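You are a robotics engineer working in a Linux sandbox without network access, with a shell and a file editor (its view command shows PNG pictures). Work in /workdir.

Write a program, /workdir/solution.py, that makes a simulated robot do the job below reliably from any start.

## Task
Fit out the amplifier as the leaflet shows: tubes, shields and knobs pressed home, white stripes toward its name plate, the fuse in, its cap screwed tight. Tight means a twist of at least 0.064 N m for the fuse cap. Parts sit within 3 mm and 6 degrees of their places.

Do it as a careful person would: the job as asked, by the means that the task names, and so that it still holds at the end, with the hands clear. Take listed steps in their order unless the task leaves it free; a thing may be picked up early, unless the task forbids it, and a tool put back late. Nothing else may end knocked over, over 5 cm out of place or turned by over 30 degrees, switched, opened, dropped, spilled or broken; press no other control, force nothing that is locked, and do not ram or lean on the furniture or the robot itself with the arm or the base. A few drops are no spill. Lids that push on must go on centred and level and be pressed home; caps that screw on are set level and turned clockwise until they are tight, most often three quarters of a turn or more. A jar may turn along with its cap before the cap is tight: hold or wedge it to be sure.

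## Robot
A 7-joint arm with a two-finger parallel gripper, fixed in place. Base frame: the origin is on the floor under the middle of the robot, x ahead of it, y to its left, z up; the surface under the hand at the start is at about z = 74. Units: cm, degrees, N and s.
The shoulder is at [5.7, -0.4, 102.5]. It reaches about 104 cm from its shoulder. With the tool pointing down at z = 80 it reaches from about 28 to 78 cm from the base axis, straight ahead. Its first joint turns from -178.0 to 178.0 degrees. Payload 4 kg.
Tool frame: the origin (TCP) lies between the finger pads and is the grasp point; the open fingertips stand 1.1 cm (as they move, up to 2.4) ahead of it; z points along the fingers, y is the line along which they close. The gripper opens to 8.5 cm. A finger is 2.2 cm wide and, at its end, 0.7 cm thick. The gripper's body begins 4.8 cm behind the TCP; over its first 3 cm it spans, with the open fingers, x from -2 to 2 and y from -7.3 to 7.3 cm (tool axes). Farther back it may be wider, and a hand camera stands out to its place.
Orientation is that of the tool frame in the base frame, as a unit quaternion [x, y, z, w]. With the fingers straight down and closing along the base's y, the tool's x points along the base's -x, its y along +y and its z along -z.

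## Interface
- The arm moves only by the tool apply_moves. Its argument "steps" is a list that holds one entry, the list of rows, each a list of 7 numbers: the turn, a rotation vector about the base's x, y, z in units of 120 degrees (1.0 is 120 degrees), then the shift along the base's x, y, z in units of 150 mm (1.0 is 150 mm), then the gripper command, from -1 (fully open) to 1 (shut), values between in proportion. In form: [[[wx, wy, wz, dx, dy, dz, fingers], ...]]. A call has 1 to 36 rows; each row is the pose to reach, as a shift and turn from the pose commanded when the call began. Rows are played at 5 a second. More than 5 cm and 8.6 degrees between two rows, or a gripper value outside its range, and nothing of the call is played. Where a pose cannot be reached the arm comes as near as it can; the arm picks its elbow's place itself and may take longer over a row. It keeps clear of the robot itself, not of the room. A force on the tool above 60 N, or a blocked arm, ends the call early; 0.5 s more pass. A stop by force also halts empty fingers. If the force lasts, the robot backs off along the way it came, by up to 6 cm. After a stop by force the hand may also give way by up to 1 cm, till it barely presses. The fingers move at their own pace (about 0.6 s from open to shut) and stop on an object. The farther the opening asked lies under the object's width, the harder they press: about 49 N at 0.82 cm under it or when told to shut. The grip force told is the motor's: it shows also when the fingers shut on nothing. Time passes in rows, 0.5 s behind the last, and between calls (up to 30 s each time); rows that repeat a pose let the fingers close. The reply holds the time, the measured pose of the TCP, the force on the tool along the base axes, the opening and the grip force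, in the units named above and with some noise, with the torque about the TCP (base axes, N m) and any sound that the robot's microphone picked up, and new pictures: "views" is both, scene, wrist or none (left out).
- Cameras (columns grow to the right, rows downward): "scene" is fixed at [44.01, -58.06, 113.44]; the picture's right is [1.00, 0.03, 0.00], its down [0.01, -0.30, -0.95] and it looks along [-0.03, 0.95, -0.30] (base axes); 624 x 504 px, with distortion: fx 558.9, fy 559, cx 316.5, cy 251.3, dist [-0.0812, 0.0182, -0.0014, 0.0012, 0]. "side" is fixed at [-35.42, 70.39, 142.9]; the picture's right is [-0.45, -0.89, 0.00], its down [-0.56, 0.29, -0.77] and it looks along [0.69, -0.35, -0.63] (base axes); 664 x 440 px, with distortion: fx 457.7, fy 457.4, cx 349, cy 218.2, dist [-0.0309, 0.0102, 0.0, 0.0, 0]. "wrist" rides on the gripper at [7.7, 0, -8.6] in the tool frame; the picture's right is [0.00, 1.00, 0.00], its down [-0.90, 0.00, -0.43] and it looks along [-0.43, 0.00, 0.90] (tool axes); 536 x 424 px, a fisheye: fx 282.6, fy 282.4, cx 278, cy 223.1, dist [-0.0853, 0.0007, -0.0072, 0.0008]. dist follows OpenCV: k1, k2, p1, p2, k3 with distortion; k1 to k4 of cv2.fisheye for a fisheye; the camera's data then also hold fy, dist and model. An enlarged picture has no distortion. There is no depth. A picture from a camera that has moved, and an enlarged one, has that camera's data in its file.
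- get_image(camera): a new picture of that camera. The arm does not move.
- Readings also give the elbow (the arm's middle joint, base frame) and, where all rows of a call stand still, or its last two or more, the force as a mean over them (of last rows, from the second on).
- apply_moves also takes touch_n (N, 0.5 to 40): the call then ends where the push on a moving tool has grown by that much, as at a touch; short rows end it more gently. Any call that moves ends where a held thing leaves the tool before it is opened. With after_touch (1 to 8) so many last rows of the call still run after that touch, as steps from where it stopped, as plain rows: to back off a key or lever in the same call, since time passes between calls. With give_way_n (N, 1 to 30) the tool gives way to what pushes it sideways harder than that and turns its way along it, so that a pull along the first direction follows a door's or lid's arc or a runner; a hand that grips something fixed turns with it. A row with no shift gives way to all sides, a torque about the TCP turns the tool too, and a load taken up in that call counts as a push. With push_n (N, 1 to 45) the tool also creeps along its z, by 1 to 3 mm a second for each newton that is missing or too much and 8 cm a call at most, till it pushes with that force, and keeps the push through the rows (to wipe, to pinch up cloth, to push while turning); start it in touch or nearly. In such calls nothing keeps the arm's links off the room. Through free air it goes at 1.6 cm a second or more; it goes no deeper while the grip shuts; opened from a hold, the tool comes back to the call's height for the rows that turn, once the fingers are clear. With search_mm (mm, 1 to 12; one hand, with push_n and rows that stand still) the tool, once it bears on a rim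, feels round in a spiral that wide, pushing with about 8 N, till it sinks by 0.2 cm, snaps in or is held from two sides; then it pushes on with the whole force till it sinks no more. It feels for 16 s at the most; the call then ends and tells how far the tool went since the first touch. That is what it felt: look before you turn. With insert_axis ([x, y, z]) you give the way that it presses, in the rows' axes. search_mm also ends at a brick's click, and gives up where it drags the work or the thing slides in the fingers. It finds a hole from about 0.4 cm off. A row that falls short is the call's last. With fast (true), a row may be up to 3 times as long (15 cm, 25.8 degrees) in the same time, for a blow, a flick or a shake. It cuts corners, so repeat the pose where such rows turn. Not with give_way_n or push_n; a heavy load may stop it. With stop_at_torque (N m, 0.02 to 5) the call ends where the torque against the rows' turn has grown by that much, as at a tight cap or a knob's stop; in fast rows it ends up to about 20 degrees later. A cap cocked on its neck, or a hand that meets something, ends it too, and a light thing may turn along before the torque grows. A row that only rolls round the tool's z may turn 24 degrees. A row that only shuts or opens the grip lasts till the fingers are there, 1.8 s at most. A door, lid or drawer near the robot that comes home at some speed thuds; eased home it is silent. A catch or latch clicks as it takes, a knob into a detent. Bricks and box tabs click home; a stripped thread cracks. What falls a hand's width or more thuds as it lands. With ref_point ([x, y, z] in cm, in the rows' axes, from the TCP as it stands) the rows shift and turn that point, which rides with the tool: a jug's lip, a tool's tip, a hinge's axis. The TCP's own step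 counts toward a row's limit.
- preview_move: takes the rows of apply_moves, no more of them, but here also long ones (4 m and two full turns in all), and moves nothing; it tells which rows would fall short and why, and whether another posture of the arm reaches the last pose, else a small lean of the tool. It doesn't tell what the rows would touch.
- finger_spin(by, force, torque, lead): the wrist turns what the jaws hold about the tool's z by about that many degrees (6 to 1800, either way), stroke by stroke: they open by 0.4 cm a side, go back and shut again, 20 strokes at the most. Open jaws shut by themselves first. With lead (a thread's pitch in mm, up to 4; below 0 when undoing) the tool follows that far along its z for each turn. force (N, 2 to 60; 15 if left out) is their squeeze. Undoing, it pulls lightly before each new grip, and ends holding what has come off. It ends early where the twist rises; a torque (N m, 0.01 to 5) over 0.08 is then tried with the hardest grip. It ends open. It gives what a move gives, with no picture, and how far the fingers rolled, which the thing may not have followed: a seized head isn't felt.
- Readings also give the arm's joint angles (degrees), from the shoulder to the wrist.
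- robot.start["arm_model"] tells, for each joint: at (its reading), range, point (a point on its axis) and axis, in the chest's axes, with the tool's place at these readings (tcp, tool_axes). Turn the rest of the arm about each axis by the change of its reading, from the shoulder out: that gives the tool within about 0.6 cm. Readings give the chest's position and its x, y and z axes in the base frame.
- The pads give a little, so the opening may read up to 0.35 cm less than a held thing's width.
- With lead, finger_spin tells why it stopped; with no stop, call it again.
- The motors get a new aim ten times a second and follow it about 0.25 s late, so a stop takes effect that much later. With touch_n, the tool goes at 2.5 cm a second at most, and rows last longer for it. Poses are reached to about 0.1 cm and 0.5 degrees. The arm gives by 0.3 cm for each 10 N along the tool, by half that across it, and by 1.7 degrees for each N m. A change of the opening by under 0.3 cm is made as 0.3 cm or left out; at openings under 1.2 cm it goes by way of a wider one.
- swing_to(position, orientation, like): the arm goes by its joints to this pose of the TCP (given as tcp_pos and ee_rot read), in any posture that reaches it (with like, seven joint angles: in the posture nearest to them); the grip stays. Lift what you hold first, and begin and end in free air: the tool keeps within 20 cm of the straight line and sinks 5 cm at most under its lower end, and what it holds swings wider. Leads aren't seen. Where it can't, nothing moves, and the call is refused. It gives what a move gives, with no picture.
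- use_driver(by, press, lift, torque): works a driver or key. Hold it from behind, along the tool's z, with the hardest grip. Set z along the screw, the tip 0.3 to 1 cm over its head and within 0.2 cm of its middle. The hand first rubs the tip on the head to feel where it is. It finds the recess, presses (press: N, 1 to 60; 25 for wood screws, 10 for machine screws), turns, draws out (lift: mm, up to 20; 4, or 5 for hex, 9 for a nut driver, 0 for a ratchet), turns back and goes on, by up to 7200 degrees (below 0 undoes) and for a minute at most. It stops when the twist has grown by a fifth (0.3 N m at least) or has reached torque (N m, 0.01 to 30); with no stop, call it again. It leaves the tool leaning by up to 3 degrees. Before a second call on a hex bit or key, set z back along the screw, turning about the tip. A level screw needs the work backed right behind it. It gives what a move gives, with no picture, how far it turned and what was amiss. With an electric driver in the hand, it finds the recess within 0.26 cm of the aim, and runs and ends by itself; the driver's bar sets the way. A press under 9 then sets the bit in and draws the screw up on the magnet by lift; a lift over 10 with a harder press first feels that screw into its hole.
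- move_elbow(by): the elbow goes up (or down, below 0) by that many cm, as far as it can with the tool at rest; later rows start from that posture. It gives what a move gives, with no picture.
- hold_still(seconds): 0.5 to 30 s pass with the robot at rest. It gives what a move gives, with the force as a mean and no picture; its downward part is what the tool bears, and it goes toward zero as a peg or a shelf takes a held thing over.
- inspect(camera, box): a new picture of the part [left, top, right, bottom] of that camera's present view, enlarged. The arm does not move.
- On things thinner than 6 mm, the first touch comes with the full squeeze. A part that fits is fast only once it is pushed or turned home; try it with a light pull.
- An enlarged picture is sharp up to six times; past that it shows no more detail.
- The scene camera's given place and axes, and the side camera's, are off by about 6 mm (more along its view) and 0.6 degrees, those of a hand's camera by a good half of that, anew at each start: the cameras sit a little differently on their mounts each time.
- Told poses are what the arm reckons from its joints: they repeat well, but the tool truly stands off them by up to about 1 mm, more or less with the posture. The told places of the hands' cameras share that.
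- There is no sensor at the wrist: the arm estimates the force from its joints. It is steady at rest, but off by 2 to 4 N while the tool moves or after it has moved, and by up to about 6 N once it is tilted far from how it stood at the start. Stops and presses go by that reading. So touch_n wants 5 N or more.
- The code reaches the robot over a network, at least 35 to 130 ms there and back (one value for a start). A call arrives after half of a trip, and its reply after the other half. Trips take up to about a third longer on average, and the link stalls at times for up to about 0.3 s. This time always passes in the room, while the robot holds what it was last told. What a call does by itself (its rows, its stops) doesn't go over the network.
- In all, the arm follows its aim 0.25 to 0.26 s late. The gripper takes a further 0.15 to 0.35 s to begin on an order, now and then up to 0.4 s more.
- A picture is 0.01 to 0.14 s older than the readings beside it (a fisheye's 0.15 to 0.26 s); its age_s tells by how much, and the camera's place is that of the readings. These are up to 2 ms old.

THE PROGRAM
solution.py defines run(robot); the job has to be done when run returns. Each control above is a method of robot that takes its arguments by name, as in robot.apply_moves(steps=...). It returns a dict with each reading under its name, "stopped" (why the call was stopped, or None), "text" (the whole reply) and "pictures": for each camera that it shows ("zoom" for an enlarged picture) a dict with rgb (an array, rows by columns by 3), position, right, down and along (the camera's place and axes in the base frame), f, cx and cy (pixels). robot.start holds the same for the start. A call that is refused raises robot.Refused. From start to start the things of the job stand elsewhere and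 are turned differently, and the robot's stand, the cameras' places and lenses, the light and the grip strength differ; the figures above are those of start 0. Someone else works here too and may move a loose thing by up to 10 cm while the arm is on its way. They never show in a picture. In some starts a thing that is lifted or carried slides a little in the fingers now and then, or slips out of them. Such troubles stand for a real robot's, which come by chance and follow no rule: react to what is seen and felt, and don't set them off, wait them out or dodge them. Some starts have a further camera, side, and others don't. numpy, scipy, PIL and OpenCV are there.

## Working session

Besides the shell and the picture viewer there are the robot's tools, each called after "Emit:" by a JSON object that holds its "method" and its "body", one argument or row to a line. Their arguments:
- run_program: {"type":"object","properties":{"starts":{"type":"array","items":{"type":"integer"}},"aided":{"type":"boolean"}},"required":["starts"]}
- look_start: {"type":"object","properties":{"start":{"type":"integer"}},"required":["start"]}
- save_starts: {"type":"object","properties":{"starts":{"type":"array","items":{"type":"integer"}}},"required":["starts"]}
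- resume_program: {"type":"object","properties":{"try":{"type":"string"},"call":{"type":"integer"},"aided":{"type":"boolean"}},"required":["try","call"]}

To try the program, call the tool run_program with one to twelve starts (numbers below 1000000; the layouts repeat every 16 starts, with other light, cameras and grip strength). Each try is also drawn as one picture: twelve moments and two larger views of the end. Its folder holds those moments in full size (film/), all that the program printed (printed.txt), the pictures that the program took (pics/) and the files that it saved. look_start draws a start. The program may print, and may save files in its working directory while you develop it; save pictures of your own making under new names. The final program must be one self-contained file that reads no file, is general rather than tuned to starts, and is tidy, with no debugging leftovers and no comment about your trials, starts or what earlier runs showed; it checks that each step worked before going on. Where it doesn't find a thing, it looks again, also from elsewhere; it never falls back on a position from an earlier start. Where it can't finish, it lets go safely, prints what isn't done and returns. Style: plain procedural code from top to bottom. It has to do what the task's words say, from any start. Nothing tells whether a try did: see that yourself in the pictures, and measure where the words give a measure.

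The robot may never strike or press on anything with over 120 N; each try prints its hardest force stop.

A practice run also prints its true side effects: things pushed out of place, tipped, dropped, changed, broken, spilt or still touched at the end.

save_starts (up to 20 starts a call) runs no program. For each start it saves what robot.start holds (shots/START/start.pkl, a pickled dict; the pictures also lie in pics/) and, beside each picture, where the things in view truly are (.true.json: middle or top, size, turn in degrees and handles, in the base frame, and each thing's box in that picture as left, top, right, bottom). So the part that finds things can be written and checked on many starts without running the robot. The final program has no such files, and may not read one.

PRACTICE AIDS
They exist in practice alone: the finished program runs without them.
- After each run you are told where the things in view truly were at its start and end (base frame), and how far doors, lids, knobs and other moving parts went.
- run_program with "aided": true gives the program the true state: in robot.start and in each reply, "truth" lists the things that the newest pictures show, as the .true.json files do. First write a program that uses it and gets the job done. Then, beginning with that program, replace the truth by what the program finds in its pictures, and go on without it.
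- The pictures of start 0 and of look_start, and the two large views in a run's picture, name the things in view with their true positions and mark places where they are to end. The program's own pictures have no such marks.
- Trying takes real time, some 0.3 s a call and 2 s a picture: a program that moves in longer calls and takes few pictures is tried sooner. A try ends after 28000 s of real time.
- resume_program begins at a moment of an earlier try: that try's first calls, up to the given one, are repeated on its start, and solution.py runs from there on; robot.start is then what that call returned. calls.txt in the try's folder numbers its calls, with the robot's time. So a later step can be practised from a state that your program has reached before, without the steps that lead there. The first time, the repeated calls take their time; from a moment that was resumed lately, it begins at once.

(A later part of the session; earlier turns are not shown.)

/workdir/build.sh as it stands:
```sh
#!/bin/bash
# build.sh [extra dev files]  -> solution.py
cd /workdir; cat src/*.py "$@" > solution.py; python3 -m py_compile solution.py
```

Emit:
{"method": "run_program", "body": {
  "starts": [144,145,147,149,150,151,153,155,156,158],
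  "aided": true
}}

```text
start 144: the program ran to its end; ended at 2032 s after 1156 calls; force stops 0; side effects: none; picture: runs/030_start144/film.png
truly, at the start (base frame, cm): glass fuse middle [57.6, 4.6, 76.8], turned -45.0 degrees; rectifier tube middle [8.3, 66.1, 75.6], turned 136.0 degrees; black power tube middle [13.1, 49.1, 80.6], turned -45.0 degrees; black power tube middle [23.7, 59.8, 80.6], turned -45.0 degrees; small glass tube middle [18.0, 44.2, 78.7], turned -45.0 degrees; tube shield middle [46.6, 7.7, 76.6], turned -136.0 degrees; small glass tube middle [23.3, 49.5, 78.7], turned -45.0 degrees; tube shield middle [52.3, 1.5, 76.6], turned -40.0 degrees; small glass tube middle [28.6, 54.8, 78.7], turned -45.0 degrees; tube shield middle [68.3, 23.5, 76.6], turned 139.0 degrees; control knob middle [55.1, 17.1, 76.1], turned -36.0 degrees; control knob middle [70.4, 28.3, 74.9], turned 139.0 degrees; fuse cap middle [69.9, 6.9, 75.5], turned -49.0 degrees; amplifier chassis middle [40.6, 32.2, 81.2], turned -45.0 degrees; amplifier board middle [40.6, 32.2, 75.3], turned -45.0 degrees
truly, at the end (base frame, cm): glass fuse middle [28.3, 37.5, 81.8], turned -90.0 degrees; rectifier tube middle [40.9, 39.8, 84.5], turned -45.0 degrees; black power tube middle [44.6, 36.1, 85.4], turned -46.0 degrees; black power tube middle [48.2, 32.4, 85.4], turned -42.0 degrees; small glass tube middle [43.3, 27.0, 83.2], turned -2.0 degrees; tube shield middle [35.5, 34.8, 83.4], turned -76.0 degrees; small glass tube middle [35.5, 34.8, 83.2], turned -135.0 degrees; tube shield middle [39.4, 30.9, 83.4], turned 14.0 degrees; small glass tube middle [39.4, 30.9, 83.2], turned -180.0 degrees; tube shield middle [43.3, 27.0, 83.4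], turned -15.0 degrees; control knob middle [40.5, 22.2, 81.4], turned -45.0 degrees; control knob middle [45.1, 17.6, 81.4], turned -45.0 degrees; fuse cap middle [28.3, 37.5, 82.3], turned -15.0 degrees; amplifier chassis middle [40.7, 32.2, 81.2], turned -45.0 degrees; amplifier board middle [40.7, 32.2, 75.3], turned -45.0 degrees
Setback: small tube dropped on purpose.
Setback: shield dropped on purpose.
Setback: fuse dropped on purpose.
Setback: the fuse has slid too far in the fingers.
Setback: the fingers missed the fuse.
The amplifier is fitted out.

start 145: the program ran to its end; ended at 1685 s after 915 calls; force stops 0; side effects: none; picture: runs/030_start145/film.png
truly, at the start (base frame, cm): glass fuse middle [47.0, 15.2, 76.8], turned -45.0 degrees; rectifier tube middle [0.6, 77.2, 75.6], turned -42.0 degrees; black power tube middle [2.5, 59.8, 80.6], turned -45.0 degrees; black power tube middle [13.1, 70.4, 80.6], turned -45.0 degrees; small glass tube middle [7.4, 54.8, 78.7], turned -45.0 degrees; tube shield middle [43.3, 23.0, 76.6], turned -180.0 degrees; small glass tube middle [12.7, 60.1, 78.7], turned -45.0 degrees; tube shield middle [51.3, 25.0, 76.6], turned 104.0 degrees; small glass tube middle [18.0, 65.4, 78.7], turned -45.0 degrees; tube shield middle [50.8, 44.5, 75.4], turned 140.0 degrees; control knob middle [42.6, 14.6, 76.1], turned 40.0 degrees; control knob middle [57.3, 31.0, 76.1], turned 138.0 degrees; fuse cap middle [46.7, 6.6, 75.7], turned -43.0 degrees; amplifier chassis middle [30.1, 42.8, 81.2], turned -45.0 degrees; amplifier board middle [30.1, 42.8, 75.3], turned -45.0 degrees; amplifier leaflet middle [54.6, 60.8, 87.3], turned -45.0 degrees
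truly, at the end (base frame, cm): rectifier tube middle [30.3, 50.4, 84.5], turned -45.0 degrees; black power tube middle [37.6, 43.0, 85.4], turned -46.0 degrees; black power tube middle [34.0, 46.7, 85.4], turned -45.0 degrees; small glass tube middle [28.8, 41.5, 83.2], turned 0.0 degrees; tube shield middle [24.9, 45.4, 83.4], turned 15.0 degrees; small glass tube middle [24.9, 45.4, 83.2], turned 179.0 degrees; tube shield middle [32.7, 37.6, 83.4], turned 165.0 degrees; small glass tube middle [32.7, 37.6, 83.2], turned 0.0 degrees; tube shield middle [28.8, 41.5, 83.4], turned -166.0 degrees; control knob middle [34.5, 28.2, 81.4], turned -45.0 degrees; control knob middle [29.9, 32.8, 81.4], turned -45.0 degrees; fuse cap middle [17.7, 48.1, 82.3], turned 177.0 degrees; amplifier chassis middle [30.1, 42.8, 81.2], turned -45.0 degrees; amplifier board middle [30.1, 42.8, 75.3], turned -45.0 degrees; amplifier leaflet middle [54.6, 60.8, 87.3], turned -45.0 degrees
Setback: small tube dropped on purpose.
Setback: fuse dropped on purpose.
Setback: knob dropped on purpose.
The amplifier is fitted out.

start 147: the program ran to its end; ended at 4566 s after 2820 calls; force stops 0; side effects: amp rectifier on the floor; picture: runs/030_start147/film.png
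truly, at the start (base frame, cm): glass fuse middle [47.0, 15.2, 76.8], turned -45.0 degrees; rectifier tube middle [4.5, 75.1, 75.6], turned -114.0 degrees; black power tube middle [6.5, 48.5, 76.8], turned -120.0 degrees; black power tube middle [13.1, 70.4, 80.6], turned -45.0 degrees; small glass tube middle [7.4, 54.8, 78.7], turned -45.0 degrees; tube shield middle [26.0, 28.6, 76.6], turned 30.0 degrees; small glass tube middle [12.7, 60.1, 78.7], turned -45.0 degrees; tube shield middle [44.4, 10.4, 76.6], turned 136.0 degrees; small glass tube middle [18.0, 65.4, 78.7], turned -45.0 degrees; tube shield middle [54.5, 34.7, 76.6], turned 40.0 degrees; control knob middle [37.5, 15.6, 76.1], turned -65.0 degrees; control knob middle [59.9, 37.6, 74.9], turned -120.0 degrees; fuse cap middle [30.5, 23.2, 76.3], turned -37.0 degrees; amplifier chassis middle [30.0, 42.8, 81.2], turned -45.0 degrees; amplifier board middle [30.0, 42.8, 75.3], turned -45.0 degrees; amplifier leaflet middle [46.4, 66.7, 87.3], turned -52.0 degrees
truly, at the end (base frame, cm): rectifier tube middle [-24.7, 11.4, 1.6], turned 84.0 degrees; black power tube middle [37.6, 43.0, 85.4], turned -45.0 degrees; black power tube middle [33.9, 46.7, 85.4], turned -43.0 degrees; small glass tube middle [24.9, 45.4, 83.2], turned -135.0 degrees; tube shield middle [24.9, 45.4, 83.4], turned 104.0 degrees; small glass tube middle [32.7, 37.7, 83.2], turned -168.0 degrees; tube shield middle [32.7, 37.7, 83.4], turned -165.0 degrees; small glass tube middle [28.8, 41.5, 83.2], turned 0.0 degrees; tube shield middle [28.8, 41.5, 83.4], turned 168.0 degrees; control knob middle [29.9, 32.8, 81.4], turned -45.0 degrees; control knob middle [34.5, 28.2, 81.4], turned -45.0 degrees; fuse cap middle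 [17.7, 48.1, 82.3], turned 46.0 degrees; amplifier chassis middle [30.1, 42.8, 81.2], turned -45.0 degrees; amplifier board middle [30.1, 42.8, 75.3], turned -45.0 degrees
Setback: rectifier dropped on purpose.
FAILED no rectifier could be found and fitted
Setback: small tube dropped on purpose.
Setback: fuse dropped on purpose.
Setback: the fuse has slid too far in the fingers.
Setback: the fuse does not show under the hand.
Setback: the fingers missed the fuse.
Setback: the fuse is not where it was.
FAILED no fuse could be found and fitted
The amplifier is fitted out.

start 149: the program ran to its end; ended at 1931 s after 1032 calls; force stops 0; side effects: none; picture: runs/030_start149/film.png
truly, at the start (base frame, cm): glass fuse middle [44.0, -22.5, 76.8], turned -90.0 degrees; rectifier tube middle [58.2, 49.6, 75.6], turned 89.0 degrees; black power tube middle [37.8, 25.6, 76.8], turned -164.0 degrees; black power tube middle [59.0, 40.5, 80.6], turned -90.0 degrees; small glass tube middle [44.0, 33.5, 78.7], turned -90.0 degrees; tube shield middle [51.3, -16.5, 76.6], turned -54.0 degrees; small glass tube middle [51.5, 33.5, 78.7], turned -90.0 degrees; tube shield middle [38.3, -15.2, 76.6], turned 121.0 degrees; small glass tube middle [59.0, 33.5, 78.7], turned -90.0 degrees; tube shield middle [64.1, -12.3, 76.6], turned 21.0 degrees; control knob middle [42.0, -29.7, 75.1], turned -8.0 degrees; control knob middle [64.1, -22.0, 76.1], turned 10.0 degrees; fuse cap middle [39.5, -22.6, 76.3], turned -123.0 degrees; amplifier chassis middle [51.5, 9.0, 81.2], turned -90.0 degrees; amplifier board middle [51.5, 9.0, 75.3], turned -90.0 degrees; amplifier leaflet middle [81.6, 7.5, 87.3], turned -97.0 degrees
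truly, at the end (base frame, cm): rectifier tube middle [57.1, 14.2, 84.5], turned -90.0 degrees; black power tube middle [57.1, 3.8, 85.4], turned -90.0 degrees; black power tube middle [57.1, 9.0, 85.4], turned -90.0 degrees; small glass tube middle [49.8, 9.0, 83.2], turned -45.0 degrees; tube shield middle [49.8, 9.0, 83.4], turned 147.0 degrees; small glass tube middle [49.8, 14.5, 83.2], turned -180.0 degrees; tube shield middle [49.8, 14.5, 83.4], turned -14.0 degrees; small glass tube middle [49.8, 3.5, 83.2], turned 135.0 degrees; tube shield middle [49.8, 3.5, 83.4], turned -35.0 degrees; control knob middle [44.4, -4.5, 81.4], turned -90.0 degrees; control knob middle [44.4, 2.0, 81.4], turned -90.0 degrees; fuse cap middle [46.5, 21.5, 82.3], turned 8.0 degrees; amplifier chassis middle [51.6, 9.0, 81.2], turned -90.0 degrees; amplifier board middle [51.5, 9.0, 75.3], turned -90.0 degrees; amplifier leaflet middle [81.6, 7.5, 87.3], turned -97.0 degrees
Setback: the shield does not show under the hand.
Setback: the shield is not where it was.
Setback: fuse dropped on purpose.
Setback: the fuse has slid too far in the fingers.
Setback: fuse cap dropped on purpose.
Setback: knob dropped on purpose.
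The amplifier is fitted out.

start 150: the program crashed; ended at 9765 s after 8637 calls; force stops 0; side effects: amp shield1 on the floor; picture: runs/030_start150/film.png
truly, at the start (base frame, cm): glass fuse middle [34.0, -32.5, 76.8], turned -90.0 degrees; rectifier tube middle [46.2, 44.6, 75.6], turned -93.0 degrees; black power tube middle [27.8, 19.4, 76.8], turned 88.0 degrees; black power tube middle [49.0, 30.5, 80.6], turned -90.0 degrees; small glass tube middle [34.0, 23.5, 78.7], turned -90.0 degrees; tube shield middle [30.8, -21.5, 76.6], turned 141.0 degrees; small glass tube middle [41.5, 23.5, 78.7], turned -90.0 degrees; tube shield middle [27.8, -34.2, 76.6], turned 132.0 degrees; small glass tube middle [49.0, 23.5, 78.7], turned -90.0 degrees; tube shield middle [58.4, -28.8, 75.4], turned -33.0 degrees; control knob middle [45.0, -36.6, 76.1], turned 127.0 degrees; control knob middle [57.0, -20.5, 74.9], turned -96.0 degrees; fuse cap middle [44.3, -21.0, 76.3], turned 15.0 degrees; amplifier chassis middle [41.5, -1.0, 81.2], turned -90.0 degrees; amplifier board middle [41.5, -1.0, 75.3], turned -90.0 degrees; amplifier leaflet middle [72.6, 2.2, 87.3], turned -84.0 degrees
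truly, at the end (base frame, cm): rectifier tube middle [47.0, 4.2, 84.5], turned -90.0 degrees; black power tube middle [47.0, -6.2, 85.4], turned -90.0 degrees; black power tube middle [47.0, -1.0, 85.4], turned -90.0 degrees; small glass tube middle [39.7, -1.0, 83.2], turned 135.0 degrees; tube shield middle [39.7, 4.5, 83.4], turned -12.0 degrees; small glass tube middle [39.7, 4.5, 83.2], turned -165.0 degrees; tube shield middle [-3.7, -38.0, 1.4], turned -95.0 degrees; small glass tube middle [39.7, -6.5, 83.2], turned 135.0 degrees; tube shield middle [39.7, -1.0, 83.4], turned -29.0 degrees; control knob middle [45.0, -36.6, 76.1], turned 127.0 degrees; control knob middle [57.0, -20.5, 74.9], turned -96.0 degrees; fuse cap middle [44.5, -20.9, 76.4], turned 29.0 degrees; amplifier chassis middle [41.5, -1.0, 81.2], turned -90.0 degrees
ints)
                                                                        ~~~~~^^^^^^^^^^^^^^^^^^^^^
  File "solution.py", line 492, in swing
    return swing(job, arm_chain(job, halfway[None])[0][0], halfway) and swing(job, target, joints)
                                                                        ~~~~~^^^^^^^^^^^^^^^^^^^^^
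  File "solution.py", line 492, in swing
    return swing(job, arm_chain(job, halfway[None])[0][0], halfway) and swing(job, target, joints)
                                                                        ~~~~~^^^^^^^^^^^^^^^^^^^^^
  [Previous line repeated 974 more times]
  File "solution.py", line 490, in swing
    return glide(job, target)
  File "solution.py", line 466, in glide
    return play(job, np.concatenate([between(first, second, step, 2.2 * step)
                                     for first, second in zip(corners, corners[1:])]), **options)
  File "solution.py", line 457, in play
    reading = job.robot.apply_moves(steps=[rows.tolist()], views="none", **options)
    ~~~~~~~~~^^^^^^^^^^^^^^^^^^^^^^^^^^^^^^^^^^^^^^^^^^^^^^^^^^^^^^^^^^^^^^^^^^^^^^^^^^^^^^^^^^^^
    for chunk in iterable:
                 ^^^^^^^^
    yield from _iterencode_dict(o, _current_indent_level)
    yield from chunks
    yield from chunks
    yield from chunks
    yield from chunks
    yield buf + _floatstr(value)
                ~~~~~~~~~^^^^^^^
RecursionError: maximum recursion depth exceeded

start 151: the program ran to its end; ended at 2549 s after 1511 calls; force stops 0; side effects: none; picture: runs/030_start151/film.png
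truly, at the start (base frame, cm): glass fuse middle [4.6, -57.6, 76.8], turned -135.0 degrees; rectifier tube middle [65.9, -19.3, 75.6], turned -159.0 degrees; black power tube middle [57.9, 4.3, 75.6], turned -123.0 degrees; black power tube middle [59.8, -23.7, 80.6], turned -135.0 degrees; small glass tube middle [44.2, -18.0, 78.7], turned -135.0 degrees; tube shield middle [13.6, -39.7, 76.6], turned -24.0 degrees; small glass tube middle [49.5, -23.3, 78.7], turned -135.0 degrees; tube shield middle [14.4, -54.4, 76.6], turned 102.0 degrees; small glass tube middle [54.8, -28.6, 78.7], turned -135.0 degrees; tube shield middle [33.4, -59.1, 76.6], turned 27.0 degrees; control knob middle [1.4, -53.2, 76.1], turned 38.0 degrees; control knob middle [22.4, -76.3, 74.9], turned -114.0 degrees; fuse cap middle [2.1, -46.1, 75.5], turned 139.0 degrees; amplifier chassis middle [32.2, -40.7, 81.2], turned -135.0 degrees; amplifier board middle [32.2, -40.7, 75.3], turned -135.0 degrees
truly, at the end (base frame, cm): rectifier tube middle [39.8, -40.9, 84.5], turned -137.0 degrees; black power tube middle [32.4, -48.3, 85.4], turned -136.0 degrees; black power tube middle [36.1, -44.6, 85.4], turned -136.0 degrees; small glass tube middle [34.8, -35.5, 83.2], turned -91.0 degrees; tube shield middle [34.8, -35.5, 83.4], turned 165.0 degrees; small glass tube middle [30.9, -39.4, 83.2], turned 90.0 degrees; tube shield middle [30.9, -39.4, 83.4], turned -101.0 degrees; small glass tube middle [27.0, -43.3, 83.2], turned 90.0 degrees; tube shield middle [27.0, -43.3, 83.4], turned -168.0 degrees; control knob middle [22.2, -40.5, 81.4], turned -137.0 degrees; control knob middle [17.6, -45.1, 81.4], turned -135.0 degrees; fuse cap middle [37.5, -28.3, 82.3], turned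 -36.0 degrees; amplifier chassis middle [32.2, -40.7, 81.2], turned -135.0 degrees; amplifier board middle [32.2, -40.7, 75.3], turned -135.0 degrees
Setback: the shield is not where it was.
Setback: small tube dropped on purpose.
Setback: shield dropped on purpose.
Setback: fuse dropped on purpose.
Setback: the fuse has slid too far in the fingers.
Setback: the fuse does not show under the hand.
Setback: the fuse does not show under the hand.
Setback: the fuse does not show under the hand.
Setback: the fuse does not show under the hand.
Setback: the fuse does not show under the hand.
Setback: the fuse does not show under the hand.
Setback: the fuse does not show under the hand.
Setback: the fuse does not show under the hand.
Setback: the fuse does not show under the hand.
Setback: the fuse does not show under the hand.
Setback: the fuse does not show under the hand.
Setback: the fuse does not show under the hand.
Setback: the fuse does not show under the hand.
Setback: the fuse does not show under the hand.
FAILED no fuse could be found and fitted
The amplifier is fitted out.

start 153: the program ran to its end; ended at 2335 s after 1377 calls; force stops 0; side effects: none; picture: runs/030_start153/film.png
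truly, at the start (base frame, cm): glass fuse middle [39.0, -32.5, 76.8], turned -90.0 degrees; rectifier tube middle [53.1, 38.2, 75.6], turned -86.0 degrees; black power tube middle [33.6, 24.7, 76.8], turned -177.0 degrees; black power tube middle [54.0, 30.5, 80.6], turned -90.0 degrees; small glass tube middle [39.0, 23.5, 78.7], turned -90.0 degrees; tube shield middle [32.7, 3.9, 76.6], turned -20.0 degrees; small glass tube middle [46.5, 23.5, 78.7], turned -90.0 degrees; tube shield middle [36.9, -22.4, 76.6], turned -168.0 degrees; small glass tube middle [54.0, 23.5, 78.7], turned -90.0 degrees; tube shield middle [64.5, -10.1, 75.4], turned -126.0 degrees; control knob middle [43.8, -31.5, 76.1], turned -134.0 degrees; control knob middle [54.1, -28.8, 76.1], turned 104.0 degrees; fuse cap middle [29.7, -30.9, 75.5], turned 178.0 degrees; amplifier chassis middle [46.5, -1.0, 81.2], turned -90.0 degrees; amplifier board middle [46.5, -1.0, 75.3], turned -90.0 degrees
truly, at the end (base frame, cm): glass fuse middle [41.5, 11.4, 81.8], turned -74.0 degrees; rectifier tube middle [52.0, 4.2, 84.5], turned -90.0 degrees; black power tube middle [52.0, -6.2, 85.4], turned -89.0 degrees; black power tube middle [52.0, -1.0, 85.4], turned -91.0 degrees; small glass tube middle [44.7, 4.5, 83.2], turned 15.0 degrees; tube shield middle [44.7, 4.5, 83.4], turned -90.0 degrees; small glass tube middle [44.7, -1.0, 83.2], turned 135.0 degrees; tube shield middle [44.7, -1.0, 83.4], turned 4.0 degrees; small glass tube middle [44.7, -6.5, 83.2], turned 135.0 degrees; tube shield middle [44.7, -6.5, 83.4], turned 57.0 degrees; control knob middle [39.3, -8.0, 81.4], turned -90.0 degrees; control knob middle [39.3, -14.5, 81.4], turned -91.0 degrees; fuse cap middle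 [41.5, 11.5, 82.3], turned -176.0 degrees; amplifier chassis middle [46.5, -1.0, 81.2], turned -90.0 degrees; amplifier board middle [46.5, -1.0, 75.3], turned -90.0 degrees
Setback: small tube dropped on purpose.
Setback: fuse dropped on purpose.
Setback: the fuse has slid too far in the fingers.
Setback: fuse cap dropped on purpose.
The amplifier is fitted out.

start 155: the program ran to its end; ended at 3593 s after 2086 calls; force stops 0; side effects: amp power2 on the floor; picture: runs/030_start155/film.png
truly, at the start (base frame, cm): glass fuse middle [39.0, -27.5, 76.8], turned -90.0 degrees; rectifier tube middle [46.7, 43.8, 75.6], turned -74.0 degrees; black power tube middle [33.0, 30.8, 76.8], turned 0.0 degrees; black power tube middle [54.0, 35.5, 80.6], turned -90.0 degrees; small glass tube middle [39.0, 28.5, 78.7], turned -90.0 degrees; tube shield middle [32.7, -12.7, 76.6], turned 146.0 degrees; small glass tube middle [46.5, 28.5, 78.7], turned -90.0 degrees; tube shield middle [48.0, -22.1, 76.6], turned -62.0 degrees; small glass tube middle [54.0, 28.5, 78.7], turned -90.0 degrees; tube shield middle [55.7, -17.0, 76.6], turned 153.0 degrees; control knob middle [38.0, -31.4, 76.1], turned -100.0 degrees; control knob middle [65.5, -20.5, 74.9], turned -73.0 degrees; fuse cap middle [48.9, -31.7, 76.3], turned -81.0 degrees; amplifier chassis middle [46.5, 4.0, 81.2], turned -90.0 degrees
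truly, at the end (base frame, cm): glass fuse middle [43.2, -33.0, 74.3], turned -86.0 degrees; rectifier tube middle [52.0, 9.2, 84.5], turned -90.0 degrees; black power tube middle [52.0, 4.0, 85.4], turned -88.0 degrees; black power tube middle [49.0, 61.8, 2.1], turned -115.0 degrees; small glass tube middle [44.7, 9.5, 83.2], turned -165.0 degrees; tube shield middle [44.7, 9.5, 83.4], turned 15.0 degrees; small glass tube middle [44.7, 4.0, 83.2], turned -45.0 degrees; tube shield middle [44.7, 4.0, 83.4], turned 151.0 degrees; small glass tube middle [44.7, -1.5, 83.2], turned 135.0 degrees; tube shield middle [44.7, -1.5, 83.4], turned 88.0 degrees; control knob middle [39.3, -9.5, 81.4], turned -90.0 degrees; control knob middle [39.3, -3.0, 81.4], turned -90.0 degrees; fuse cap middle [41.5, 16.5, 82.3], turned 165.0 degrees; amplifier chassis middle [46.5, 4.0, 81.2], turned -90.0 degrees; amplifier board middle [46.5, 4.0, 75.3], turned -90.0 degrees
Setback: rectifier dropped on purpose.
Setback: power tube dropped on purpose.
FAILED no power tube could be found and fitted
Setback: the shield does not show under the hand.
Setback: the shield is not where it was.
Setback: fuse dropped on purpose.
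FAILED no fuse could be found and fitted
The amplifier is fitted out.

start 156: the program ran to its end; ended at 1998 s after 1087 calls; force stops 0; side effects: none; picture: runs/030_start156/film.png
truly, at the start (base frame, cm): glass fuse middle [39.0, -22.5, 76.8], turned -90.0 degrees; rectifier tube middle [49.6, 48.4, 75.6], turned 60.0 degrees; black power tube middle [33.1, 36.9, 76.8], turned 11.0 degrees; black power tube middle [54.0, 40.5, 80.6], turned -90.0 degrees; small glass tube middle [39.0, 33.5, 78.7], turned -90.0 degrees; tube shield middle [33.4, -16.7, 76.6], turned 177.0 degrees; small glass tube middle [46.5, 33.5, 78.7], turned -90.0 degrees; tube shield middle [44.4, -23.4, 76.6], turned -19.0 degrees; small glass tube middle [54.0, 33.5, 78.7], turned -90.0 degrees; tube shield middle [64.1, -16.4, 75.4], turned 2.0 degrees; control knob middle [41.0, -16.6, 76.1], turned 175.0 degrees; control knob middle [62.6, 5.4, 74.9], turned -101.0 degrees; fuse cap middle [33.5, -25.6, 76.3], turned -29.0 degrees; amplifier chassis middle [46.5, 9.0, 81.2], turned -90.0 degrees; amplifier board middle [46.5, 9.0, 75.3], turned -90.0 degrees
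truly, at the end (base frame, cm): rectifier tube middle [52.0, 14.2, 84.5], turned -90.0 degrees; black power tube middle [52.0, 3.8, 85.4], turned -90.0 degrees; black power tube middle [52.0, 9.0, 85.4], turned -91.0 degrees; small glass tube middle [44.7, 9.0, 83.2], turned -45.0 degrees; tube shield middle [44.7, 14.5, 83.4], turned -30.0 degrees; small glass tube middle [44.7, 14.5, 83.2], turned -180.0 degrees; tube shield middle [44.7, 9.0, 83.4], turned 146.0 degrees; small glass tube middle [44.7, 3.5, 83.2], turned 135.0 degrees; tube shield middle [44.7, 3.5, 83.4], turned -45.0 degrees; control knob middle [39.3, 2.0, 81.4], turned -90.0 degrees; control knob middle [68.1, 17.5, 75.1], turned -131.0 degrees; fuse cap middle [41.5, 21.5, 82.3], turned 156.0 degrees; amplifier chassis middle [46.5, 9.0, 81.2], turned -90.0 degrees; amplifier board middle [46.5, 9.0, 75.3], turned -90.0 degrees; amplifier leaflet middle [79.5, 15.4, 87.3], turned -91.0 degrees
Setback: shield dropped on purpose.
Setback: fuse dropped on purpose.
Setback: the knob does not show under the hand.
Setback: the knob is not where it was.
Setback: knob dropped on purpose.
Setback: there is no way to take the knob.
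Setback: there is no way to take the knob.
Setback: there is no way to take the knob.
Setback: there is no way to take the knob.
Setback: there is no way to take the knob.
Setback: there is no way to take the knob.
Setback: there is no way to take the knob.
Setback: there is no way to take the knob.
Setback: there is no way to take the knob.
Setback: there is no way to take the knob.
Setback: there is no way to take the knob.
Setback: there is no way to take the knob.
Setback: there is no way to take the knob.
Setback: there is no way to take the knob.
Setback: there is no way to take the knob.
Setback: there is no way to take the knob.
FAILED no knob could be found and fitted
The amplifier is fitted out.

start 158: the program ran to its end; ended at 1814 s after 964 calls; force stops 0; side effects: none; picture: runs/030_start158/film.png
truly, at the start (base frame, cm): glass fuse middle [54.1, 15.2, 76.8], turned -45.0 degrees; rectifier tube middle [11.6, 80.5, 75.6], turned 157.0 degrees; black power tube middle [-4.8, 65.9, 75.6], turned -28.0 degrees; black power tube middle [20.2, 70.4, 80.6], turned -45.0 degrees; small glass tube middle [14.5, 54.8, 78.7], turned -45.0 degrees; tube shield middle [52.9, 10.3, 76.6], turned 25.0 degrees; small glass tube middle [19.8, 60.1, 78.7], turned -45.0 degrees; tube shield middle [56.7, 25.7, 76.6], turned 57.0 degrees; small glass tube middle [25.1, 65.4, 78.7], turned -45.0 degrees; tube shield middle [65.3, 33.2, 76.6], turned 22.0 degrees; control knob middle [36.3, 24.7, 76.1], turned -142.0 degrees; control knob middle [59.2, 40.2, 76.1], turned -30.0 degrees; fuse cap middle [48.0, 25.1, 76.3], turned -84.0 degrees; amplifier chassis middle [37.1, 42.8, 81.2], turned -45.0 degrees; amplifier board middle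 [37.1, 42.8, 75.3], turned -45.0 degrees
truly, at the end (base frame, cm): rectifier tube middle [37.3, 50.4, 84.5], turned -45.0 degrees; black power tube middle [41.0, 46.7, 85.4], turned -46.0 degrees; black power tube middle [44.7, 43.0, 85.4], turned -44.0 degrees; small glass tube middle [35.9, 41.5, 83.2], turned 0.0 degrees; tube shield middle [35.9, 41.5, 83.4], turned -165.0 degrees; small glass tube middle [32.0, 45.4, 83.2], turned -179.0 degrees; tube shield middle [32.0, 45.4, 83.4], turned 47.0 degrees; small glass tube middle [39.8, 37.7, 83.2], turned -180.0 degrees; tube shield middle [39.8, 37.7, 83.4], turned 44.0 degrees; control knob middle [37.0, 32.8, 81.4], turned -45.0 degrees; control knob middle [41.6, 28.2, 81.4], turned -45.0 degrees; fuse cap middle [24.8, 48.1, 82.3], turned -150.0 degrees; amplifier chassis middle [37.1, 42.8, 81.2], turned -45.0 degrees; amplifier board middle [37.1, 42.8, 75.3], turned -45.0 degrees
Setback: power tube dropped on purpose.
Setback: small tube dropped on purpose.
Setback: the shield is not where it was.
Setback: the shield is not where it was.
Setback: fuse dropped on purpose.
The amplifier is fitted out.
```

```bash
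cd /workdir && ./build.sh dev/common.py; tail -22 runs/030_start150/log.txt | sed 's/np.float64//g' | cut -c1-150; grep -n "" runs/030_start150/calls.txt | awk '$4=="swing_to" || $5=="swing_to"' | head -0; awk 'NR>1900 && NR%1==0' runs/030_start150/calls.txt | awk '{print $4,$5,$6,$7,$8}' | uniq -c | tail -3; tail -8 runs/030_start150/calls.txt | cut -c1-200
```

```text
8427.9 seen [-16.6   6.3  81.2] []
8435.6 seen [-21.4  10.2  76.2] []
8444.2 seen [-20.8   3.   76.2] []
8452.8 seen [-21.1   6.3  76.2] []
8462.1 seen [-21.1  -3.3  76.2] []
8470.7 seen [-20.8  -0.   76.2] []
8470.7 listed []
8527.4 seen [16.4  5.6 81.2] []
8537.0 seen [-0.1  2.9 81.2] []
8545.8 seen [17.6 14.6 75. ] []
8553.6 seen [36.5 13.4 75. ] []
8562.3 seen [ 8.9  5.3 81.2] []
8570.5 seen [-12.1  -7.   81.2] []
8579.1 seen [  2.9 -14.5  75. ] []
8589.4 seen [-31.3 -11.5  76.2] []
8600.7 seen [23.  14.3 75. ] []
8611.4 seen [-16.3   6.2  81.2] []
8619.0 seen [-21.4  10.1  76.2] []
8630.8 seen [34.1 14.3 75. ] []
8638.5 seen [10.4 -7.  81.2] []
8638.5 listed []
8885.6 combed 27 [('fuse', (0.37), [-17.2, 3.3, 81.4]), ('fuse', (0.35), [-54.3, -12.0, 74.9]), ('fuse', (0.35), [-18.0, 3.8, 81.4]), ('fuse', (0.35),
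      1 inspect    
      1 swing_to    
    975 apply_moves    
6671 9759.2 s apply_moves
6672 9760.1 s apply_moves
6673 9760.9 s apply_moves
6674 9761.8 s apply_moves
6675 9762.7 s apply_moves
6676 9763.5 s apply_moves
6677 9764.4 s apply_moves
6678 9765.3 s apply_moves
```

```bash
cd /workdir && for s in 150 147; do echo "== $s"; grep -v " seen \|listed \[\]\|truth" runs/030_start$s/log.txt | sed 's/np.float64//g' | awk '/DROPPED fuse/{p=1} p' | cut -c1-200 | head -42; done; grep -h "DROPPED" runs/030_start{147,150,155}/log.txt
```

```text
== 150
5906.3 DROPPED fuse foot [31.45, -7.37, 75.07] tilt 0.0 az 0 spin -0.0 [-0.2  1.3  0.7]
5906.3 TROUBLE fuse dropped on purpose
5926.3 listed [('fuse', 'foot [30.2, -7.81, 76.28] tilt 0.3 az -148 spin 90.0')]
5926.3 combed 0 []
5933.1 located fuse 0.59 0.12
5933.1 foot [30.19, -7.87, 76.38] tilt 0.0 az 0 spin 90.0
5933.1 move: pitch 0 cost 4.8 open 1.1 to [-12.4  -5.   80.2] tilt 0
5940.6 last look 0.61 [ 0.03 -0.02 -0.  ] [-0. -0.  0.]
5946.2 shut 0.6 39.4 [0.0, -1.7, 1.1] [-0.02 -0.   -0.04]
5948.7 held 0.35 foot [0.01 0.03 0.01] turn [-0.1  0.3  0. ]
5958.3 held 0.6 foot [-0.01  0.02  0.01] turn [-0.  -0.2  0. ]
5958.3 TROUBLE the fuse has slid too far in the fingers
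5972.1 located fuse 0.43 0.21
5972.1 foot [-12.47, -4.96, 80.86] tilt 0.0 az 0 spin -105.1
5972.1 move: pitch 0 cost 4.8 open 1.1 to [-12.4  -5.   80.2] tilt 0
5981.8 last look 0.35 [ 0.41  0.16 -0.  ] [ 0. -0.  0.]
5986.9 shut 0.0 30.8 [-0.9, -1.5, 4.0] [0.02 0.05 0.14]
5988.1 TROUBLE the fingers missed the fuse
5998.3 located fuse 0.2 0.29
5998.3 TROUBLE the fuse is not where it was
6332.2 combed 18 [('fuse', (0.33), [-7.5, 7.4, 80.5]), ('fuse', (0.33), [-4.4, 8.2, 80.4]), ('fuse', (0.32), [31.5, -7.5, 76.0]), ('fuse', (0.32), [35.6, -13.7, 75.3]), ('fuse', (0.32), [-17.3, 4.6, 8
6994.9 combed 18 [('fuse', (0.32), [-17.1, 6.9, 80.6]), ('fuse', (0.32), [-16.5, -3.5, 81.0]), ('fuse', (0.31), [-17.3, -6.4, 80.1]), ('fuse', (0.29), [-12.2, -14.2, 76.2]), ('fuse', (0.28), [-15.3, -
7152.5 listed [('fuse', 'foot [-56.59, -5.24, 73.86] tilt 9.3 az -73 spin 89.8')]
7160.1 located fuse 0.05 0.08
7160.1 better 0.33 2.29 13.0
7160.1 TROUBLE the fuse is not where it was
7685.0 combed 27 [('fuse', (0.36), [-54.2, -9.6, 74.9]), ('fuse', (0.35), [-54.3, -6.4, 74.4]), ('fuse', (0.35), [-54.2, -12.1, 75.1]), ('fuse', (0.32), [-54.4, -5.2, 74.2]), ('fuse', (0.32), [-54.4, 
8399.1 combed 27 [('fuse', (0.39), [-16.7, 5.0, 80.6]), ('fuse', (0.38), [-16.5, 4.3, 80.2]), ('fuse', (0.38), [-16.7, 7.4, 81.1]), ('fuse', (0.35), [-16.8, 4.9, 81.1]), ('fuse', (0.34), [-16.5, 8.0, 
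8413.2 located fuse 0.3 0.27
8413.2 better 0.36 1.43 98.0
8413.2 TROUBLE the fuse is not where it was
8885.6 combed 27 [('fuse', (0.37), [-17.2, 3.3, 81.4]), ('fuse', (0.35), [-54.3, -12.0, 74.9]), ('fuse', (0.35), [-18.0, 3.8, 81.4]), ('fuse', (0.35), [-54.4, -9.5, 74.5]), ('fuse', (0.34), [-54.4, -6
== 147
2569.3 DROPPED fuse foot [31.44, -7.44, 75.2] tilt 0.0 az 0 spin 0.0 [0.8 0.7 1.6]
2569.3 TROUBLE fuse dropped on purpose
2822.9 combed 9 [('fuse', (0.49), [31.3, -6.3, 76.3]), ('fuse', (0.24), [32.7, -13.9, 75.5]), ('fuse', (0.22), [30.1, -13.7, 75.3]), ('fuse', (0.21), [36.4, -13.7, 75.6]), ('fuse', (0.21), [33.3, -14.
2830.5 located fuse 0.63 0.15
2830.5 foot [31.39, -6.35, 76.39] tilt 0.0 az 0 spin 45.0
2830.5 move: pitch 0 cost 4.8 open 1.1 to [-12.4  -5.   80.2] tilt 0
2839.8 last look 0.42 [-0.04  0.   -0.  ] [ 0. -0.  0.]
2845.4 shut 0.65 35.3 [0.1, 0.9, 0.1] [0.05 0.01 0.02]
2848.0 held 0.49 foot [-0.01 -0.    0.  ] turn [-0.  -0.2 -0. ]
2863.8 held 0.42 foot [-0.01  0.01 -0.03] turn [-0.1 -0.  -0. ]
2863.8 TROUBLE the fuse has slid too far in the fingers
2879.8 located fuse 0.42 0.16
2879.8 foot [-12.55, -4.98, 80.73] tilt 0.0 az 0 spin -45.1
2879.8 move: pitch 0 cost 4.9 open 1.1 to [-12.4  -5.   80.2] tilt 0
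2890.7 last look 0.17 [ 0.04 -0.04  0.  ] [ 0. -0. -0.]
2890.7 TROUBLE the fuse does not show under the hand
2901.3 located fuse 0.48 0.08
2901.3 foot [-12.53, -4.98, 80.8] tilt 0.0 az 0 spin -45.1
2901.3 move: pitch 0 cost 4.8 open 1.1 to [-12.4  -5.   80.2] tilt 0
2909.5 last look 0.41 [-0.17  0.29  0.  ] [0. 0. 0.]
2915.0 shut 0.0 26.8 [0.1, -0.5, 3.4] [0.04 0.07 0.22]
2916.2 TROUBLE the fingers missed the fuse
2926.7 located fuse 0.17 0.2
2926.7 TROUBLE the fuse is not where it was
3263.8 combed 18 [('fuse', (0.28), [-17.0, 3.7, 81.7]), ('fuse', (0.28), [-17.1, 3.8, 81.7]), ('fuse', (0.27), [-16.9, 6.8, 81.1]), ('fuse', (0.25), [28.3, -21.3, 74.1]), ('fuse', (0.24), [-17.0, 3.3,
3888.1 combed 18 [('fuse', (0.28), [-16.9, 3.5, 81.0]), ('fuse', (0.27), [-16.9, 6.7, 80.9]), ('fuse', (0.24), [-16.7, 3.6, 81.4]), ('fuse', (0.24), [-17.0, 6.7, 80.7]), ('fuse', (0.23), [-17.7, -14.0
4184.2 FAILED no fuse could be found and fitted
4184.2 ===== fuse cap (-12.45, -5.0, 82.0)
4203.2 located fuse cap 0.61 0.05
4203.2 foot [14.53, -14.99, 76.27] tilt 88.4 az 104 spin 106.7
4203.2 move: pitch 90 cost 5.8 open 1.1 to [26.2 -2.3 76.4] tilt 90
4217.7 last look 0.59 [0.01 0.02 0.  ] [-0.   0.   0.4]
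4223.2 shut 2.21 37.2 [-1.4, 0.2, -1.7] [-0.    0.01  0.  ]
4225.6 held 0.57 foot [ 0.01  0.   -0.02] turn [ 0.  -0.4 -0. ]
4236.0 held 0.64 foot [ 0.01  0.   -0.02] turn [ 0.  -0.4 -0. ]
4239.5 touch [26.19, -2.3, 76.32] F [-1.0, -0.3, 5.6] T [0.2, -0.08, 0.06] gap 2.21 stop: None []
4254.3 located fuse cap 0.62 0.05
4254.3 foot [26.16, -2.3, 76.28] tilt 89.3 az -28 spin -8.7
4254.3 move: pitch 63 cost 8.6 open 1.1 to [26.  -1.5 75.2] tilt 0
4265.3 last look 0.58 [-0.07  0.04  0.  ] [0.  0.  0.3]
4270.8 shut 2.28 36.7 [0.7, 1.6, 0.6] [-0.    0.01 -0.02]
4272.9 held 0.52 foot [-0.01 -0.   -0.02] turn [ 0.  -0.3  0.1]
 393.6 DROPPED rectifier foot [-31.49, -7.44, 75.6] tilt 0.0 az 0 spin -128.1 [-0.4 -0.4  0.8]
1926.8 DROPPED small tube foot [-24.56, -0.01, 75.9] tilt 0.0 az 0 spin 0.0 [0.7 0.8 3.8]
2569.3 DROPPED fuse foot [31.44, -7.44, 75.2] tilt 0.0 az 0 spin 0.0 [0.8 0.7 1.6]
 277.9 DROPPED shield foot [31.28, -16.27, 76.69] tilt 90.0 az 52 spin -123.4 [-1.3  1.3  0.7]
 543.0 DROPPED rectifier foot [-45.34, 8.65, 75.58] tilt 89.3 az -93 spin -3.3 [-1.  -0.8  1.9]
5906.3 DROPPED fuse foot [31.45, -7.37, 75.07] tilt 0.0 az 0 spin -0.0 [-0.2  1.3  0.7]
 284.2 DROPPED rectifier foot [-40.91, 4.12, 75.55] tilt 89.0 az -74 spin 16.4 [0.2 0.9 3.7]
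 472.7 DROPPED power tube foot [-31.53, 7.58, 75.6] tilt 0.0 az 0 spin 1.1 [ 0.3 -0.3  3.8]
2539.8 DROPPED fuse foot [31.43, -7.42, 75.2] tilt 0.0 az 0 spin -0.0 [ 0.4 -1.5  3.8]
```

```bash
cd /workdir && wc -l src/*.py && cat build.sh
```

```text
    20 src/00_head.py
    87 src/10_geometry.py
    51 src/20_kinematics.py
   103 src/30_shapes.py
   140 src/35_world.py
   164 src/40_motion.py
   269 src/50_vision.py
   144 src/55_amplifier.py
   365 src/60_parts.py
    48 src/65_stripes.py
   197 src/70_planning.py
   227 src/80_handling.py
   146 src/85_fitting.py
    43 src/90_main.py
  2004 total
#!/bin/bash
# build.sh [extra dev files]  -> solution.py
cd /workdir; cat src/*.py "$@" > solution.py; python3 -m py_compile solution.py
```

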